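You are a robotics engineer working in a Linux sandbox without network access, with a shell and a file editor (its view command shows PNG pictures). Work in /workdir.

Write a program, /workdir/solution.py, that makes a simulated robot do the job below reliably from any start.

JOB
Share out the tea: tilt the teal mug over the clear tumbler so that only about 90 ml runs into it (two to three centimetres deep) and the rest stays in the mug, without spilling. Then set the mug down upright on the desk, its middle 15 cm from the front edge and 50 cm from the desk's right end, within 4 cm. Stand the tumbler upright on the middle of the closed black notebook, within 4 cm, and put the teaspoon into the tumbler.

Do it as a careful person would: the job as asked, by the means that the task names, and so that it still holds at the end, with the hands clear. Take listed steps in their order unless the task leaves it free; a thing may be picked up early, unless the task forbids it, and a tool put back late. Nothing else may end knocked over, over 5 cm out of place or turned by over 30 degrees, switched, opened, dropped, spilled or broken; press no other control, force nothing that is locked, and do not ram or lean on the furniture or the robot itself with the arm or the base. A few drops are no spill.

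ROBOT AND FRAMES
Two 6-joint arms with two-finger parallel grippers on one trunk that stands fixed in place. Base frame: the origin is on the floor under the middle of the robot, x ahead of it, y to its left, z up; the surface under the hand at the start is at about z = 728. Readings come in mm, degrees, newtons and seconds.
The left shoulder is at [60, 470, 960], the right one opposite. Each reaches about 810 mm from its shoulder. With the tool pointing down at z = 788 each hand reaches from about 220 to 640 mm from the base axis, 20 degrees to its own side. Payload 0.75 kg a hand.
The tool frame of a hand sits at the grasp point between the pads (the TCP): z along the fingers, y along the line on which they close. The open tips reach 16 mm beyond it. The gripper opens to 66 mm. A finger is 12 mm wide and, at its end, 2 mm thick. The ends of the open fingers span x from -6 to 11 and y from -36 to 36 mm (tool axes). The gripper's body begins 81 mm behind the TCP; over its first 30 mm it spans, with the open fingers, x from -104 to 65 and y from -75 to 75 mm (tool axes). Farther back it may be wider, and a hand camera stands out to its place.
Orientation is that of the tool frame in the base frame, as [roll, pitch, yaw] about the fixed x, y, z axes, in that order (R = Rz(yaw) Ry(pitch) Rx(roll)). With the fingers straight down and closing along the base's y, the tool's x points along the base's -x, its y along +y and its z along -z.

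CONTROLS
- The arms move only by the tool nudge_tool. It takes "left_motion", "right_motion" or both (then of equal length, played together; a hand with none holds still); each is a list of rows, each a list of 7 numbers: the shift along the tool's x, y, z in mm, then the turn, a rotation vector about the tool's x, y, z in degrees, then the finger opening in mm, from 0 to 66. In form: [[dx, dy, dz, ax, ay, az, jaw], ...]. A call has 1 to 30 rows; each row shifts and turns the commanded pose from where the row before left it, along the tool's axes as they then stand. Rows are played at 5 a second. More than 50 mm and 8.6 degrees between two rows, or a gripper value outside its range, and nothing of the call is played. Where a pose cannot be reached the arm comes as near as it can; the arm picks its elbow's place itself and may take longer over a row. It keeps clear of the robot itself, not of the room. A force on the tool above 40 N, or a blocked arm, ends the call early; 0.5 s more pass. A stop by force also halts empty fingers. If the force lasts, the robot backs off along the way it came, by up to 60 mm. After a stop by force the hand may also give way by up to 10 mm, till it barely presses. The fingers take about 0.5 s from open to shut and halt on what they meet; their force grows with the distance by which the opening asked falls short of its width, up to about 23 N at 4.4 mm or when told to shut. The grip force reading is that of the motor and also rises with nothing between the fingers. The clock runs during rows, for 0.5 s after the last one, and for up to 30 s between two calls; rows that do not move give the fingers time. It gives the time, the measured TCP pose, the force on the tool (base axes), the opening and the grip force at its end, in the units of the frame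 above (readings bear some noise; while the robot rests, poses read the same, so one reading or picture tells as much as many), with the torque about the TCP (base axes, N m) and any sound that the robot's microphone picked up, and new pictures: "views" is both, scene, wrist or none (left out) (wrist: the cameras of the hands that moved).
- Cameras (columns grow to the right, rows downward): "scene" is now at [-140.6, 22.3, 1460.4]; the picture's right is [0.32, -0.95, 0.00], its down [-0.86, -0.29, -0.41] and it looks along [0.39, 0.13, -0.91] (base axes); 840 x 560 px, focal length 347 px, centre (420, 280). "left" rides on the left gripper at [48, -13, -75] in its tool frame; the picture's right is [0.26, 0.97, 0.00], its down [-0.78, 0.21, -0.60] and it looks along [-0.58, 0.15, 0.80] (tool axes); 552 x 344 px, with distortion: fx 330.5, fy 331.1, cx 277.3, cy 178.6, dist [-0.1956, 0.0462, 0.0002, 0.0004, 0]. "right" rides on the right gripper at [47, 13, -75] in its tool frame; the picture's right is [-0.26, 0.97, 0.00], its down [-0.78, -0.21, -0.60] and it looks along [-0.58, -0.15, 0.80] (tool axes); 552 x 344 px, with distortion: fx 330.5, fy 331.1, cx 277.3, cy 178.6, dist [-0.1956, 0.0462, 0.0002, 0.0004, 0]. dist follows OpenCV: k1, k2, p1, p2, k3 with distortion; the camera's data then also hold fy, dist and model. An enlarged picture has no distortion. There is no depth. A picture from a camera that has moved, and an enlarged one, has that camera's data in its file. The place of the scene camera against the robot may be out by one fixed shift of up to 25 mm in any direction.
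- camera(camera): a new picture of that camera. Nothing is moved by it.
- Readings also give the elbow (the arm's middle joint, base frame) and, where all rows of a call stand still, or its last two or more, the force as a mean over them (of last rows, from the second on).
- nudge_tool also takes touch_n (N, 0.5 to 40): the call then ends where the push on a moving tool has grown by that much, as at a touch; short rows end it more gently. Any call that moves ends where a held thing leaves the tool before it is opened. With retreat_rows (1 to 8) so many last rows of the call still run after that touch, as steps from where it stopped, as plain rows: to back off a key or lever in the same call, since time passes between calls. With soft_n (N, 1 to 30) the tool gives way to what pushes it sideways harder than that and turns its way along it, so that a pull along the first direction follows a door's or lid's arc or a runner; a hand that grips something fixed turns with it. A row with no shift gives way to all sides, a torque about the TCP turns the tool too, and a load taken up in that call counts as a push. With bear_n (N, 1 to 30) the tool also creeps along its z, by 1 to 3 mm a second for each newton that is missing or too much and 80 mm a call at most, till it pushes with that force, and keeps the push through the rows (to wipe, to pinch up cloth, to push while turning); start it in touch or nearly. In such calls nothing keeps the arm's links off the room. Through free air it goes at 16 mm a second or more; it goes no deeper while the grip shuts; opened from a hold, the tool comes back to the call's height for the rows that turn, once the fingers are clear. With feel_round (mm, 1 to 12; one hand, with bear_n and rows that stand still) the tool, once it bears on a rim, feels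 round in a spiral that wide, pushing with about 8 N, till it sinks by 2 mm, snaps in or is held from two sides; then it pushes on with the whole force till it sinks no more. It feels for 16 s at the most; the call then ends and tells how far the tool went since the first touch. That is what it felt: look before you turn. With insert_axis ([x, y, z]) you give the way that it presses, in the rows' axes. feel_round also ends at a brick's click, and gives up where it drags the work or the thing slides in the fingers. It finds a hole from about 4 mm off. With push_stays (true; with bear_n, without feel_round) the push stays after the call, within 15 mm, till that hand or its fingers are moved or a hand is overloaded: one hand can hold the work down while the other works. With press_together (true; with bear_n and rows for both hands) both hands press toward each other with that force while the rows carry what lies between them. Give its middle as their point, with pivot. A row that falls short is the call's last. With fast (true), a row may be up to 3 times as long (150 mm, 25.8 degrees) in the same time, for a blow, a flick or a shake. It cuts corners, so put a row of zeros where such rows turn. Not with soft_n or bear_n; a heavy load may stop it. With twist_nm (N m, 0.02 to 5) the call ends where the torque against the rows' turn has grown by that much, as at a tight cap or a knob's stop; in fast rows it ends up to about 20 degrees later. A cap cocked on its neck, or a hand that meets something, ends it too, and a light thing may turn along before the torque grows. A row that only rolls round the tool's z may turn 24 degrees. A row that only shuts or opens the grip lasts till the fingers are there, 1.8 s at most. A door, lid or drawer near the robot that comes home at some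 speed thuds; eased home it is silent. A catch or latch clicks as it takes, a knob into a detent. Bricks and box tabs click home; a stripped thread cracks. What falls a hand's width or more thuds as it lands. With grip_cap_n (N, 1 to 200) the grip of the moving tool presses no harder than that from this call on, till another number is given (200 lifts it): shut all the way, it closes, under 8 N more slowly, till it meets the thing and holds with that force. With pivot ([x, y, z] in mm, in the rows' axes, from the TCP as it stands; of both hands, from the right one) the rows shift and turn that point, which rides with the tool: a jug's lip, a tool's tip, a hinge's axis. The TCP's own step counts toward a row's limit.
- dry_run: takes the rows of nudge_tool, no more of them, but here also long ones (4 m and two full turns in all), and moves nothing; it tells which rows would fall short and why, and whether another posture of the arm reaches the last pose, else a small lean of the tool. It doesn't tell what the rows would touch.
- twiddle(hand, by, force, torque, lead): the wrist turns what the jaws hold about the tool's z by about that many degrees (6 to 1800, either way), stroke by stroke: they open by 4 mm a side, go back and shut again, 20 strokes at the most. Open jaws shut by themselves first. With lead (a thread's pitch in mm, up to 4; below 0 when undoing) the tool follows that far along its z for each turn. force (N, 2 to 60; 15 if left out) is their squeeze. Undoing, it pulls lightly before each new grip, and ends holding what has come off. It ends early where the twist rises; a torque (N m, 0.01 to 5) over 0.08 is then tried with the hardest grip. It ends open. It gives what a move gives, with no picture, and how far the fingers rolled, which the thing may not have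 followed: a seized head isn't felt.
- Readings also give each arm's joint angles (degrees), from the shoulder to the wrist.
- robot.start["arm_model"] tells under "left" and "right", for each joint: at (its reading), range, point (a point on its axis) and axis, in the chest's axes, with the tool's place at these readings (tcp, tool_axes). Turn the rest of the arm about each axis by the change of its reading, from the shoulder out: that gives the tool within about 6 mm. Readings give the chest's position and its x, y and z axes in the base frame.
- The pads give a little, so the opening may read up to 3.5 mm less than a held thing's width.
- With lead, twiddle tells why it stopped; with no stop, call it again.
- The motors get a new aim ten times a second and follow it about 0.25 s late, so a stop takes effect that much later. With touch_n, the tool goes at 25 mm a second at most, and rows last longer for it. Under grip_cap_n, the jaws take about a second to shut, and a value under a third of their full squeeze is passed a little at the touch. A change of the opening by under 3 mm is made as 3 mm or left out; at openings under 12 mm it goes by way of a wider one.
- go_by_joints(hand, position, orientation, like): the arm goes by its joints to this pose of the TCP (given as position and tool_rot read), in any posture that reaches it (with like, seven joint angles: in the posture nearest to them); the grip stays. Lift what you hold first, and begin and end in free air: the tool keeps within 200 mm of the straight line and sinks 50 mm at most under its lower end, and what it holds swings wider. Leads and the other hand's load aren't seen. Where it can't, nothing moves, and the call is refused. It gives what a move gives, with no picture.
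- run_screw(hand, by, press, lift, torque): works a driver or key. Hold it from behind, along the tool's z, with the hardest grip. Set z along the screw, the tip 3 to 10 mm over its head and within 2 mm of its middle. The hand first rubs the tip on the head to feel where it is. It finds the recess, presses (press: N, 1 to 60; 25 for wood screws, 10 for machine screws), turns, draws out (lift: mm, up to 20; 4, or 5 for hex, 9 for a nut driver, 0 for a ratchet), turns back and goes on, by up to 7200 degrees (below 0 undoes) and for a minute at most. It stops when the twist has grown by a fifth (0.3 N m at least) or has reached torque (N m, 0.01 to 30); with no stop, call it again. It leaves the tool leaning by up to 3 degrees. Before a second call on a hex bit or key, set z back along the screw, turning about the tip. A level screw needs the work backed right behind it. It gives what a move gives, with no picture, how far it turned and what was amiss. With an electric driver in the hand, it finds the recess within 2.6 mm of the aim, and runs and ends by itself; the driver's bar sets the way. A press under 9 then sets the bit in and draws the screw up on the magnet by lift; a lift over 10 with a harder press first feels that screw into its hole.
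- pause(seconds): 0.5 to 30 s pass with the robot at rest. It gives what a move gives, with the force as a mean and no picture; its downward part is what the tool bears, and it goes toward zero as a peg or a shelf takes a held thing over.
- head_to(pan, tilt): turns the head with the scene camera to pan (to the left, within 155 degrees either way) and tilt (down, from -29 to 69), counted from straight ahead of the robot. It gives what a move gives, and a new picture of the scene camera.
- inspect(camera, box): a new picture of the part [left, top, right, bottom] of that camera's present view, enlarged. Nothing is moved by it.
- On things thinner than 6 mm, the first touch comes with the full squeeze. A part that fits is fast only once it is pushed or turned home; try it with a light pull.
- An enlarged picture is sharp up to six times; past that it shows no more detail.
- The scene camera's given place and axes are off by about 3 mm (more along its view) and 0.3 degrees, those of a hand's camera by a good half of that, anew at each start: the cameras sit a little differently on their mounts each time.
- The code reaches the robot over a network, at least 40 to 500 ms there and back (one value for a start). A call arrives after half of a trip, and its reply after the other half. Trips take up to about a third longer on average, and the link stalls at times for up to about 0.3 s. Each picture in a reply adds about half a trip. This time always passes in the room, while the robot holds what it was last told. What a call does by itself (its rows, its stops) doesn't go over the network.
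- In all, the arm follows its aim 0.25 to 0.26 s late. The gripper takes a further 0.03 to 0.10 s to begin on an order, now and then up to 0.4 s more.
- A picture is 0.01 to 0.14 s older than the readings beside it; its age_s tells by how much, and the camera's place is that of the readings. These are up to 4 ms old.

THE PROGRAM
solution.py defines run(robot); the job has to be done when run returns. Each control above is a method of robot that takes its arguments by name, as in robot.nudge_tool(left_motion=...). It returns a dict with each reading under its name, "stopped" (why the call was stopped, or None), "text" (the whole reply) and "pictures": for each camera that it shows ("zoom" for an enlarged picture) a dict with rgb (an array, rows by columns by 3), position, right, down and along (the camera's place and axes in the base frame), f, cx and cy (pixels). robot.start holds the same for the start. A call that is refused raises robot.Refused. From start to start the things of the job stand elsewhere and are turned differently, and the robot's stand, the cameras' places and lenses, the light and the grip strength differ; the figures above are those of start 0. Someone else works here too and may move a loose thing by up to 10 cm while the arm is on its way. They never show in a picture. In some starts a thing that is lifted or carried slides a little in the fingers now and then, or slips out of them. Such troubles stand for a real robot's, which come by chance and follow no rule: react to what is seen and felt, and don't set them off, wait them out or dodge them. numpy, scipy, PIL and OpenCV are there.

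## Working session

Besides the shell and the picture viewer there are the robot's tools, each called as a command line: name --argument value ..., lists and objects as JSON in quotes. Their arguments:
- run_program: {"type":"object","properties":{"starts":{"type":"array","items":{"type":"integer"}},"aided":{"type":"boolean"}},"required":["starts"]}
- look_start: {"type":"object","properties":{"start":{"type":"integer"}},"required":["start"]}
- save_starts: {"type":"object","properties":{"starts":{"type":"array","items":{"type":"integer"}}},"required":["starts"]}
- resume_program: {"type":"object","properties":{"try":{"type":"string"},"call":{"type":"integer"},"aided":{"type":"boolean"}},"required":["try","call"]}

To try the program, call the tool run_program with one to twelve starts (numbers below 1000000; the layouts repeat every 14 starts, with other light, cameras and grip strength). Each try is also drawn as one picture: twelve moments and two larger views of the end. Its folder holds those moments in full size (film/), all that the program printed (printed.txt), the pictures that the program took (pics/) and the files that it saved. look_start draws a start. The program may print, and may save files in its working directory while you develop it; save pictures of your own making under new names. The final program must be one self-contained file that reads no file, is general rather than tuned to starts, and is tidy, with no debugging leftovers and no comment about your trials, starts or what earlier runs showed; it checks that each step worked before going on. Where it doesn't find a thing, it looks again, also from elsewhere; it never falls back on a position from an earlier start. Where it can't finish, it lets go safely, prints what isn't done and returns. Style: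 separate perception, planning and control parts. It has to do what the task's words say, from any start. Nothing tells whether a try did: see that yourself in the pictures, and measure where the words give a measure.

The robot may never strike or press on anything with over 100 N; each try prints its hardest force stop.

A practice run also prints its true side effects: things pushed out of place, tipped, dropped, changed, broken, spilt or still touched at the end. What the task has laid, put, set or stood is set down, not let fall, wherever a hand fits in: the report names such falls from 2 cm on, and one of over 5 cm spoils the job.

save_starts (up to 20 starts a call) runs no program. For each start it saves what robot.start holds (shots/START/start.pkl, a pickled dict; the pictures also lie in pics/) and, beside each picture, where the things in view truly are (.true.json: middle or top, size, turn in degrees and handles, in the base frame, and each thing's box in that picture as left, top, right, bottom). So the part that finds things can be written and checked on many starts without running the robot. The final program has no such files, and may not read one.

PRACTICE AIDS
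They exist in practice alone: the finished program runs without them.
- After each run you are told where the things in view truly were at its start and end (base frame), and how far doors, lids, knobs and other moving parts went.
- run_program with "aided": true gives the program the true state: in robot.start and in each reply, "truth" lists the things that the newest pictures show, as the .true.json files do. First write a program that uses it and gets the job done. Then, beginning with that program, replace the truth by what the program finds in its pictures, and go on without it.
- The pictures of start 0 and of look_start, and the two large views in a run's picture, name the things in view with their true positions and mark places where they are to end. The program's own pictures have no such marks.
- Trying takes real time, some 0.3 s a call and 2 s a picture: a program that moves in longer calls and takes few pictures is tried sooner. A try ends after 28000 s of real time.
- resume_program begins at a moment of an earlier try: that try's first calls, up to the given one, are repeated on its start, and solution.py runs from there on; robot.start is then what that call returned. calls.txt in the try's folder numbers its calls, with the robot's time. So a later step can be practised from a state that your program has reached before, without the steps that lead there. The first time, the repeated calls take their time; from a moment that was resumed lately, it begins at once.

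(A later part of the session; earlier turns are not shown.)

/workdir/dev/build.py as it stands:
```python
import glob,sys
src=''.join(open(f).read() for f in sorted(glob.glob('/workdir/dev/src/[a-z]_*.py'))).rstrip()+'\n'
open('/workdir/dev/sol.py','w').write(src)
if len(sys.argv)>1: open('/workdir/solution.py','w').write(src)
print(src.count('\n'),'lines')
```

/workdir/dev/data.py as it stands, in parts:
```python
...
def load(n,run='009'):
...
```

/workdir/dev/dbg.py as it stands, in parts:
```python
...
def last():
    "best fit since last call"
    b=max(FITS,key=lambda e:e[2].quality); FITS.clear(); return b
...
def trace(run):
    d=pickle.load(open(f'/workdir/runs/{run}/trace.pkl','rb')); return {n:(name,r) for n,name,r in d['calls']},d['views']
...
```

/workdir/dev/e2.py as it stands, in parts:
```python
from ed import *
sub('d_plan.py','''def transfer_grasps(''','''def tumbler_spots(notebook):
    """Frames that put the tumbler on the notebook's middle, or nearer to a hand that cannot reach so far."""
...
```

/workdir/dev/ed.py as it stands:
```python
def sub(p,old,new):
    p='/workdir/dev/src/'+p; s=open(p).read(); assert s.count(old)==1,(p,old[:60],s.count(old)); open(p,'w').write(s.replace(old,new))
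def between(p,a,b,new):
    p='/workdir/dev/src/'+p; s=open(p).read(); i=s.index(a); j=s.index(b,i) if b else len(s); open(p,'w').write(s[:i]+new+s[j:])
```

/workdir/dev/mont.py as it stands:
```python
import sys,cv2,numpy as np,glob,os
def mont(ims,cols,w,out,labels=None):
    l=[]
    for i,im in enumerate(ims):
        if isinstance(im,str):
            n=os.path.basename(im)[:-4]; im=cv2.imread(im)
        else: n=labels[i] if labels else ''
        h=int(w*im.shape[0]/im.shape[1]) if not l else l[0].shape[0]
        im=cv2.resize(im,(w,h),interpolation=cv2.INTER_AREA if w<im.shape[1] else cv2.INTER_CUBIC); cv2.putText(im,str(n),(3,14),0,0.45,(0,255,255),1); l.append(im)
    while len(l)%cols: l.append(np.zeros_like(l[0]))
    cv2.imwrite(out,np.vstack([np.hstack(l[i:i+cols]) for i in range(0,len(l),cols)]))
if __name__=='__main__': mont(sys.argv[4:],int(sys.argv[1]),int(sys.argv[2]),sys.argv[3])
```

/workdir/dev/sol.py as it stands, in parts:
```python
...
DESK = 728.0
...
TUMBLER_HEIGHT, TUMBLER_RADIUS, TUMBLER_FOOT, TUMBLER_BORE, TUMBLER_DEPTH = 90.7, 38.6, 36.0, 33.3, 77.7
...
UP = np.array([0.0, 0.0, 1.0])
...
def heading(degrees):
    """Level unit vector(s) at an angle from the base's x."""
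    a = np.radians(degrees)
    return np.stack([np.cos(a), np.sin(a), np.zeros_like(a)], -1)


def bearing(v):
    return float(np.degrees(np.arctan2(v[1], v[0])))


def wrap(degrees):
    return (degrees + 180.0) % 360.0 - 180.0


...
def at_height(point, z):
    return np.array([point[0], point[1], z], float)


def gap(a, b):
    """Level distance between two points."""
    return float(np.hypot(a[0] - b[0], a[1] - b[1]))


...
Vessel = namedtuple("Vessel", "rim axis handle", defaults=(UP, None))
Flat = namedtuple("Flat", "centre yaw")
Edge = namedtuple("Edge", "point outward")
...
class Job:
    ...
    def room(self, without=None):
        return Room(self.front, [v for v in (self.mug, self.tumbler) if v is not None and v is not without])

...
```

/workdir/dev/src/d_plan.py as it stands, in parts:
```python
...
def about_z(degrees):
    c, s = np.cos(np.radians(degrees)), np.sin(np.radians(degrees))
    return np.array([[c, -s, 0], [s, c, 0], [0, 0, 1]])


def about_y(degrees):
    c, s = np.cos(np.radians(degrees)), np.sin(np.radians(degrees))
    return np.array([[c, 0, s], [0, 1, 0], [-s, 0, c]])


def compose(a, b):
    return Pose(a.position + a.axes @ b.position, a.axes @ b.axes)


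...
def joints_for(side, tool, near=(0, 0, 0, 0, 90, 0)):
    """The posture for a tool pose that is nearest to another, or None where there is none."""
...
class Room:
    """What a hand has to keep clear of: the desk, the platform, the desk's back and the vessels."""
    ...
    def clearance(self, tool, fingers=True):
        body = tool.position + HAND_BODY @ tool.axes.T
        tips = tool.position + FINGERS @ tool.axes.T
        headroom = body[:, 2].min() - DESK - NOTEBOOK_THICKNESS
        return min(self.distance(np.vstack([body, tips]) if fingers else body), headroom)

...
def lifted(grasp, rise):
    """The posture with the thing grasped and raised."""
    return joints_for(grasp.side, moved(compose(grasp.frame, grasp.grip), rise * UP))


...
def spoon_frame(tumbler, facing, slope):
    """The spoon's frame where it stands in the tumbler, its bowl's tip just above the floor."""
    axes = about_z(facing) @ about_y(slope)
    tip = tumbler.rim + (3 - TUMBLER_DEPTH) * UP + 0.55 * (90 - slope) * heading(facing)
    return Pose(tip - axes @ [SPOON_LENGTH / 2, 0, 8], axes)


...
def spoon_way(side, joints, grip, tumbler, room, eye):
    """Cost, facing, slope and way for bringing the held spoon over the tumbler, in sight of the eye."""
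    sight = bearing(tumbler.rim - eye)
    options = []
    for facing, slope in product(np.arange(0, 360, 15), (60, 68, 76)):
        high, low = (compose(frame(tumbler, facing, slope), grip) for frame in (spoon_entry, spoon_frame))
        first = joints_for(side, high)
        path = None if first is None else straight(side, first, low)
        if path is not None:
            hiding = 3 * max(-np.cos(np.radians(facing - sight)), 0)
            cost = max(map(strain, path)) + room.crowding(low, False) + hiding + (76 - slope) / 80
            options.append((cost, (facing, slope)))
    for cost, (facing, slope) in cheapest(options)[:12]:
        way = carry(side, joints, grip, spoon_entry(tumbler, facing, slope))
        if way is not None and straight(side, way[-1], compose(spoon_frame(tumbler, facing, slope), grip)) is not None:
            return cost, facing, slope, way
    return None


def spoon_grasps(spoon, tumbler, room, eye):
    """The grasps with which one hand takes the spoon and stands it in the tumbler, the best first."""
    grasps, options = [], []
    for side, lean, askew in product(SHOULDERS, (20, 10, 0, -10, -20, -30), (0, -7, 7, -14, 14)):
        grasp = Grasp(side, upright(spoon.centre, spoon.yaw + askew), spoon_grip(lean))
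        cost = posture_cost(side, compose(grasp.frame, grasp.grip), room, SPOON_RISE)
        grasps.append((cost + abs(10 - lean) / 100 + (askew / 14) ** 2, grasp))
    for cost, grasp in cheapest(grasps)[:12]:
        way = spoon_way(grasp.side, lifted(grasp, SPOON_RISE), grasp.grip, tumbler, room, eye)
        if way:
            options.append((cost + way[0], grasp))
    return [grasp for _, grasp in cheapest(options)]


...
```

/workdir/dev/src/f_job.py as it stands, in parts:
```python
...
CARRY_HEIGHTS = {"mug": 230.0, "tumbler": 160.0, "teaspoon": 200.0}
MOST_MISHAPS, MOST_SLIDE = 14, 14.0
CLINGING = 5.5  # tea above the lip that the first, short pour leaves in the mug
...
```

```bash
cd /workdir/runs/025_start107; cut -c1-190 log.txt | grep -v "n=2 at" | sed -n '5,16p;24,80p'
```

```text
  [3] find_mug: rim[ 262.7 -235.7  824. ] tilt 0.0@0 h54 q=0.90 pic=3
  [5] camera_shift: [7.7 4.8 4.6] q=0.84 pic=5
  [5] find_edge: [  33.1 -690.2  728. ] out -135.2 q=0.00 pic=5
  [6] camera_shift: [9.5 5.6 4.6] q=0.85 pic=6
  [7] r n=18 at [ 300.6 -340.9 1000.5] err [-0.9 -2.  -3.2] w=65.5 t=288
  [8] r n=18 at [ 278.2 -250.5  953.3] err [0.  0.8 0.3] w=65.5 t=293
  [10] find_mug: rim[ 262.7 -235.7  824. ] tilt 0.0@0 h54 q=0.89 pic=10
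  [10] find_rim: rim[ 259.  -232.   827.5] tilt 3.6@13 h54 q=1.00 pic=9
  [10] find_edge: [ 169.8 -144.8  728. ] out -226.2 q=0.00 pic=9
  goal [ 274.5 -233.9  728. ]
  [11] find_notebook: [480.1  29.8 741. ] yaw 128 q=0.83 m=0.79 pic=11
  [12] find_tumbler_on: rim[481.4  41.  831.7] tilt 0.0@0 hNone q=0.80 pic=12
  [19] find_spoon: [644.6 263.8 728. ] yaw 126 q=0.95 m=0.59 pic=19
take_spoon [20] mug[273.0, -219.0, 775.0]/55.0/0 tum[481.0, 46.0, 787.0]/-168.0/0 not[483.0, 35.0, 734.0]/38.0/0 tea[639.0, 270.0, 735.0]/128.0/0
  choose teaspoon 1 left face 140 lean 20
  [21] l n=19 at [539.6 433.4 991. ] err [-1.4  3.5 -4.8] w=65.9 t=324
  [22] l n=19 at [666.5 246.9 814.8] err [-0.4  1.7 -2.6] w=65.9 t=329
  [23] find_spoon: [641.3 274.7 728. ] yaw 125 q=0.84 m=0.52 pic=23
  [24] l n=8 at [663.1 254.7 773. ] err [-0.5 -0.6 -0. ] w=49.9 t=332
  [25] find_spoon: [639.2 272.5 728. ] yaw 125 q=0.81 m=0.51 pic=25
  [26] l n=4 at [661.7 254.8 754.9] err [0.2 1.6 0.9] w=32.0 t=334
  [35] l n=3 at [665.4 253.  743.4] err [0.6 0.3 2. ] w=6.6 t=346
  [36] l n=13 at [664.7 251.9 848.7] err [-0.7 -1.1 -4.7] w=6.6 t=349
  grip [-29.5   0.   15. ] [-19.6   0.  -53.8] drift [-5.4  8.7  0. ]
  [37] l n=26 at [484.2   1.7 948. ] err [2.8 0.4 3.5] w=6.6 t=355
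  grip [-29.5   0.   15. ] [-19.6   0.  -53.8] drift [-5.4  8.7  0. ]
  [38] find_tumbler_on: rim[481.4  41.  831.7] tilt 0.0@0 hNone q=0.84 pic=38
  [39] find_held_spoon: [12. -1.  0.] q=0.00 pic=39
  [40] l n=4 at [468.7   2.3 941.7] err [-0.7 -0.  -2.8] w=7.0 t=360
  [41] l n=19 at [471.   15.2 852. ] err [1.6 0.4 5.3] w=7.0 t=364
  [42] l n=3 at [470.2  15.9 847.6] err [0.8 1.1 0.9] w=7.0 t=366
  [43] l n=3 at [469.9  15.9 847.7] err [-0.8  0.4  0.2] w=32.0 t=368
  [44] l n=7 at [466.6  64.5 872.6] err [-3.4 -0.7 -3.6] w=32.0 t=370
recover [44] mug[273.0, -219.0, 775.0]/55.0/0 tum[482.0, 45.0, 787.0]/-163.0/0 not[483.0, 35.0, 734.0]/38.0/0 tea[489.0, 34.0, 808.0]/110.0/54
  [45] l n=6 at [465.3  65.5 917.9] err [-1.3  1.  -0.1] w=32.0 t=372
  [46] l n=17 at [ 417.   254.6 1005.2] err [-3.  -1.8  5.6] w=32.0 t=376
  [47] l n=17 at [ 287.   517.8 1052. ] err [-5.6 -1.6  2.9] w=32.0 t=380
  [49] find_mug: rim[ 262.7 -235.7  824. ] tilt 0.0@0 h54 q=0.89 pic=49
  [50] find_notebook: [480.1  29.8 741. ] yaw 127 q=0.85 m=0.72 pic=50
  [51] find_tumbler_on: rim[482.6  39.8 831.7] tilt 0.0@0 hNone q=0.75 pic=51
  [52] spoon_shows_in: True q=0.00 pic=52
```

```bash
cd /workdir/dev; python - <<'E'
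from ed import *
sub('d_plan.py','''    """The spoon's frame where it stands in the tumbler, its bowl's tip just above the floor."""
    axes = about_z(facing) @ about_y(slope)
    tip = tumbler.rim + (3 - TUMBLER_DEPTH) * UP + 0.55 * (90 - slope) * heading(facing)
''','''    """The spoon's frame where it stands in the tumbler, the bowl's tip just above the floor."""
    axes = about_z(facing) @ about_y(slope)
    above_floor = np.interp(slope, [54, 60], [11, 3])
    tip = tumbler.rim + (above_floor - TUMBLER_DEPTH) * UP + 0.55 * (90 - slope) * heading(facing)
''')
sub('d_plan.py','(60, 68, 76)','(54, 60, 68, 76)')
sub('d_plan.py','(20, 10, 0, -10, -20, -30), (0, -7, 7, -14, 14)','(20, 10, 0, -10, -20, -25, -30), (0, -7, 7, -14, 14)')
sub('d_plan.py','(askew / 14) ** 2','(askew / 10) ** 2')
E
python build.py; cat > t35.py <<'E'
from dbg import *
import sys
from multiprocessing import Pool
L=pickle.load(open('layouts.pkl','rb')); eye=np.array([-130,0,1460.])
def one(a):
    i,seed=a; T=L[i]; rng=np.random.default_rng(seed*100+i)
    c=np.array(T['teaspoon']['centre'],float)+(rng.uniform(35,100)*heading(rng.uniform(0,360)) if seed else 0); yaw=T['teaspoon']['yaw']
    G=T['desk front']['yaw']; d=np.array(T['desk front']['top']); front=Edge(d+130*heading(G-90),G-90); goal=d+20*heading(G+90)+170*heading(G)
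    ends=np.array([c+50*heading(yaw),c-60*heading(yaw)])
    if ((ends-front.point)@heading(G-90)).max()>-5 and seed: return None
    tum=Vessel(at_height(T['notebook']['centre'],831.7)); room=Room(front,[Vessel(at_height(goal,824)),tum])
    if gap(c,tum.rim)<130: return None
    sp=Flat(at_height(c,DESK),yaw); t0=time.time(); g=(spoon_grasps(sp,tum,room,eye) or [None])[0]
    if g is None: return i,seed,c.round(),yaw,None
    t=compose(g.frame,g.grip); q=lifted(g,110); cost,f,sl,w=spoon_way(g.side,q,g.grip,tum,room,eye); t2=compose(spoon_frame(tum,f,sl),g.grip)
    return i,seed,c.round(),yaw,f"{g.side[0]} askew {wrap(bearing(g.frame.axes[:,0])-yaw):.0f} lean {np.degrees(np.arcsin(-t.axes[2,0])):.0f} e{joints_for(g.side,t)[2]:.0f} clr{room.clearance(t):.0f} in {cost:.1f} f{f} s{sl} clr{room.clearance(t2,False):.0f} {time.time()-t0:.0f}s"
if __name__=='__main__':
    R=[r for r in Pool(2).imap(one,[(i,s) for s in range(int(sys.argv[1])) for i in L]) if r]
    for r in R:
        if r[1]==0 or r[4] is None or r[0]==9: print(*r)
    print(len(R),sum(r[4] is None for r in R))
E
time python t35.py 13
```

```text
1693 lines
0 0 [320. 323. 735.] -180.0 l askew 0 lean 10 e117 clr73 in 0.0 f45 s76 clr47 1s
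1 0 [392. 299. 735.] -111.0 l askew 0 lean 10 e115 clr73 in 0.0 f45 s76 clr47 1s
2 0 [364. 315. 735.] 103.0 l askew 0 lean 0 e117 clr39 in 0.0 f45 s76 clr39 1s
3 0 [452. 296. 735.] -56.0 l askew 0 lean 10 e116 clr49 in 0.0 f45 s76 clr47 1s
4 0 [308. 350. 735.] -27.0 l askew 0 lean -10 e137 clr22 in 0.1 f45 s68 clr29 1s
5 0 [289. 328. 735.] -66.0 l askew 0 lean -10 e138 clr8 in 0.1 f45 s68 clr29 1s
6 0 [297. 301. 735.] -107.0 l askew 0 lean 10 e137 clr31 in 0.0 f45 s76 clr47 1s
7 0 [351. 269. 735.] -7.0 l askew 0 lean 0 e127 clr41 in 0.0 f30 s76 clr39 1s
8 0 [438. 366. 735.] 68.0 l askew 0 lean 10 e111 clr73 in 0.0 f60 s76 clr47 1s
9 0 [639. 270. 735.] 128.0 l askew 0 lean -30 e59 clr19 in 0.7 f90 s54 clr11 1s
10 0 [411. 294. 735.] -72.0 l askew 0 lean 10 e122 clr73 in 0.0 f45 s76 clr47 1s
11 0 [311. 321. 735.] 77.0 l askew 0 lean 10 e127 clr32 in 0.0 f45 s76 clr47 1s
12 0 [269. 402. 735.] 129.0 l askew 0 lean 20 e128 clr26 in 0.0 f30 s76 clr57 1s
13 0 [343. 312. 735.] -136.0 l askew 0 lean 10 e120 clr68 in 0.0 f45 s76 clr47 1s
9 1 [677. 211. 735.] 128.0 None
9 3 [685. 289. 735.] 128.0 None
9 5 [695. 250. 735.] 128.0 None
9 8 [665. 194. 735.] 128.0 None
11 8 [244. 267. 735.] 77.0 None
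156 5
real	1m45.050s
user	3m27.090s
sys	0m0.107s
```

```bash
cd /workdir/dev; cat > t36.py <<'E'
from dbg import *
import os
n=0
for d in sorted(glob.glob('/workdir/runs/0[12]*')):
    run=os.path.basename(d)
    if run<'015' or not os.path.exists(d+'/trace.pkl'): continue
    C,V=trace(run); last={}; n+=1; out=[]
    for k in sorted(C):
        for t in C[k][1].get('truth') or []:
            nm=t['name']
            if nm not in('mug','tumbler','notebook','teaspoon'): continue
            c=np.array(t['centre'])
            if nm in last:
                k0,c0,y0=last[nm]
                if gap(c,c0)>25 and abs(c[2]-c0[2])<2:
                    ws=[min(C[j][1].get('left_width',66),C[j][1].get('right_width',66)) for j in range(k0,k+1)]
                    if min(ws)>20 or nm=='notebook': out.append((nm,k0,k,(c-c0)[:2].round().tolist(),y0,t['yaw']))
            last[nm]=(k,c,t['yaw'])
    if out: print(run,out)
print(n)
E
python t36.py
```

```text
016_start2 [('teaspoon', 103, 104, [52.0, -23.0], 103.0, 94.0)]
021_start19 [('teaspoon', 154, 155, [84.0, -32.0], -66.0, -57.0)]
022_start33 [('teaspoon', 131, 132, [82.0, -33.0], -66.0, -56.0)]
35
```

```bash
cd /workdir/dev; sed -i 's/MOST_MISHAPS, MOST_SLIDE = 14, 14.0/MOST_MISHAPS, MOST_SLIDE = 2, 14.0/' sol.py
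```

```text
(no output)
```

resume_program --try "023_start107" --call 144 --aided true

```text
start 107: the program ran to its end; ended at 397 s after 56 calls; force stops 0; side effects: none; picture: runs/026_start107/film.png
truly, at the start (base frame, mm): mug middle [297.0, -211.0, 775.0], turned 41.0 degrees; tumbler middle [433.0, -158.0, 774.0], turned 177.0 degrees; desk front top [378.0, -95.0, 728.0], turned -135.0 degrees; notebook middle [483.0, 35.0, 734.0], turned 38.0 degrees; teaspoon middle [639.0, 270.0, 735.0], turned 128.0 degrees; monitor power button middle [535.0, -415.0, 868.0], slid to -0.0 (shut 0.0, open 2.0); memory card middle [444.0, -257.0, 729.0], turned -123.0 degrees
truly, at the end (base frame, mm): mug middle [273.0, -219.0, 775.0], turned 55.0 degrees; tumbler middle [485.0, 47.0, 787.0], turned -166.0 degrees; desk front top [378.0, -95.0, 728.0], turned -135.0 degrees; notebook middle [483.0, 35.0, 734.0], turned 38.0 degrees; teaspoon middle [486.0, 34.0, 808.0], turned 89.0 degrees; monitor mix knob middle [420.0, -550.0, 848.0], turned to 135.0 degrees (shut 0.0, open 270.0); input two release tab middle [453.0, -527.0, 857.0], turned to -0.0 degrees (shut 0.0, open 30.0); input two gain knob middle [436.0, -539.0, 849.0], turned to 0.0 degrees (shut 0.0, open 270.0); main volume knob middle [362.0, -590.0, 842.0], turned to 45.0 degrees (shut 0.0, open 270.0); headphone volume knob middle [338.0, -607.0, 849.0], turned to 0.0 degrees (shut 0.0, open 270.0); input one gain knob middle [471.0, -514.0, 849.0], turned to 0.0 degrees (shut 0.0, open 270.0); input one release tab middle [489.0, -503.0, 857.0], turned to -0.0 degrees (shut 0.0, open 30.0); headphone plug middle [344.0, -615.0, 822.0], turned -145.0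 degrees; monitor power button middle [535.0, -415.0, 868.0], slid to -0.0 (shut 0.0, open 2.0); right mouse button middle [396.0, -481.0, 762.0], slid to -0.0 (shut 0.0, open 1.0); scroll wheel middle [409.0, -473.0, 760.0], turned to 0.0 degrees (shut 0.0, open 360.0)
truly, parts that move: monitor power button slides from 0 (shut) to 2 (open) mm: -0 at the start, -0 to -0 on the way, -0 at the end; monitor mix knob turns from 0 (shut) to 270 (open) degrees: 135 at the start, 135 to 135 on the way, 135 at the end; input two gain knob turns from 0 (shut) to 270 (open) degrees: 0 at the start, 0 to 0 on the way, 0 at the end; main volume knob turns from 0 (shut) to 270 (open) degrees: 45 at the start, 45 to 45 on the way, 45 at the end; headphone volume knob turns from 0 (shut) to 270 (open) degrees: 0 at the start, 0 to 0 on the way, 0 at the end; input one gain knob turns from 0 (shut) to 270 (open) degrees: 0 at the start, 0 to 0 on the way, 0 at the end; right mouse button slides from 0 (shut) to 1 (open) mm: -0 at the start, -0 to -0 on the way, -0 at the end; scroll wheel turns from 0 (shut) to 360 (open) degrees: 0 at the start, 0 to 0 on the way, 0 at the end
The job is done.
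```

```bash
cd /workdir/runs/026_start107; cut -c1-190 log.txt | grep -v "n=2 at" | sed -n '24,80p'; ls film
```

```text
  [19] find_spoon: [645.4 263.5 728. ] yaw 126 q=0.97 m=0.59 pic=19
take_spoon [20] mug[273.0, -219.0, 775.0]/55.0/0 tum[481.0, 46.0, 787.0]/-168.0/0 not[483.0, 35.0, 734.0]/38.0/0 tea[639.0, 270.0, 735.0]/128.0/0
  choose teaspoon 10 left face 126 lean 30
  [21] l n=18 at [530.7 417.8 972.6] err [-0.8  4.2 -4.9] w=65.9 t=328
  [22] l n=18 at [653.2 254.1 815. ] err [-0.3  1.6  0. ] w=65.9 t=333
  [23] find_spoon: [639.1 272.9 728. ] yaw 125 q=0.77 m=0.47 pic=23
  [24] l n=8 at [654.8 251.6 771.5] err [ 0.3  0.8 -0.4] w=49.9 t=336
  [25] find_spoon: [637.8 270.9 728. ] yaw 125 q=0.88 m=0.55 pic=25
  [26] l n=4 at [653.3 249.  752.9] err [0.2 0.3 0. ] w=32.0 t=338
  [35] l n=3 at [656.1 248.3 740.6] err [-0.3  0.5  0.5] w=6.6 t=350
  [36] l n=13 at [654.3 248.8 844.2] err [-1.8  0.5 -6.4] w=6.6 t=353
  grip [-27.    0.   13.9] [-28.7   0.  -49.6] drift [-7.7  7.4  0. ]
  [37] l n=24 at [485.1  -5.7 941.2] err [3.7 1.  4.1] w=6.6 t=359
  grip [-27.    0.   13.9] [-28.7   0.  -49.6] drift [-7.7  7.4  0. ]
  [38] find_tumbler_on: rim[481.3  40.9 831.7] tilt 0.0@0 hNone q=0.78 pic=38
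  [39] find_held_spoon: [7. 1. 0.] q=0.00 pic=39
  [40] l n=4 at [473.8  -7.9 933.5] err [-0.6 -0.2 -3.6] w=6.6 t=365
  [43] l n=19 at [476.3   8.7 851.9] err [1.9 1.3 5. ] w=7.0 t=372
  [46] l n=3 at [475.    7.  851.6] err [-1.2 -1.6  0.9] w=31.6 t=376
  [47] l n=7 at [470.7  56.5 866.3] err [-4.5 -0.3 -9.9] w=32.0 t=379
  [48] l n=3 at [475.3  57.3 877.6] err [0.1 0.5 1.4] w=32.0 t=380
recover [48] mug[273.0, -219.0, 775.0]/55.0/0 tum[485.0, 47.0, 787.0]/-166.0/0 not[483.0, 35.0, 734.0]/38.0/0 tea[486.0, 34.0, 808.0]/89.0/54
  [49] l n=6 at [475.7  58.7 917.9] err [ 0.4  1.4 -0.1] w=32.0 t=382
  [50] l n=18 at [ 420.9  250.8 1007.3] err [-2.8 -1.6  5. ] w=32.0 t=387
  [51] l n=18 at [ 289.5  518.5 1052.2] err [-3.1 -0.9  3.1] w=32.0 t=391
  [53] find_mug: rim[ 262.7 -235.8  824. ] tilt 0.0@0 h54 q=0.90 pic=53
  [54] find_notebook: [480.1  29.8 741. ] yaw 128 q=0.83 m=0.71 pic=54
  [55] find_tumbler_on: rim[484.9  41.7 831.7] tilt 0.0@0 hNone q=0.74 pic=55
  [56] spoon_shows_in: True q=0.00 pic=56
00_269s.png
01_277s.png
02_280s.png
03_280s.png
04_284s.png
05_305s.png
06_323s.png
07_341s.png
08_359s.png
09_359s.png
10_379s.png
11_397s.png
```

```bash
cd /workdir/dev; python build.py; cat ../solution.py
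```

```text
1693 lines
import sys
sys.path.insert(0,'/workdir/dev')
from tracer import run
```

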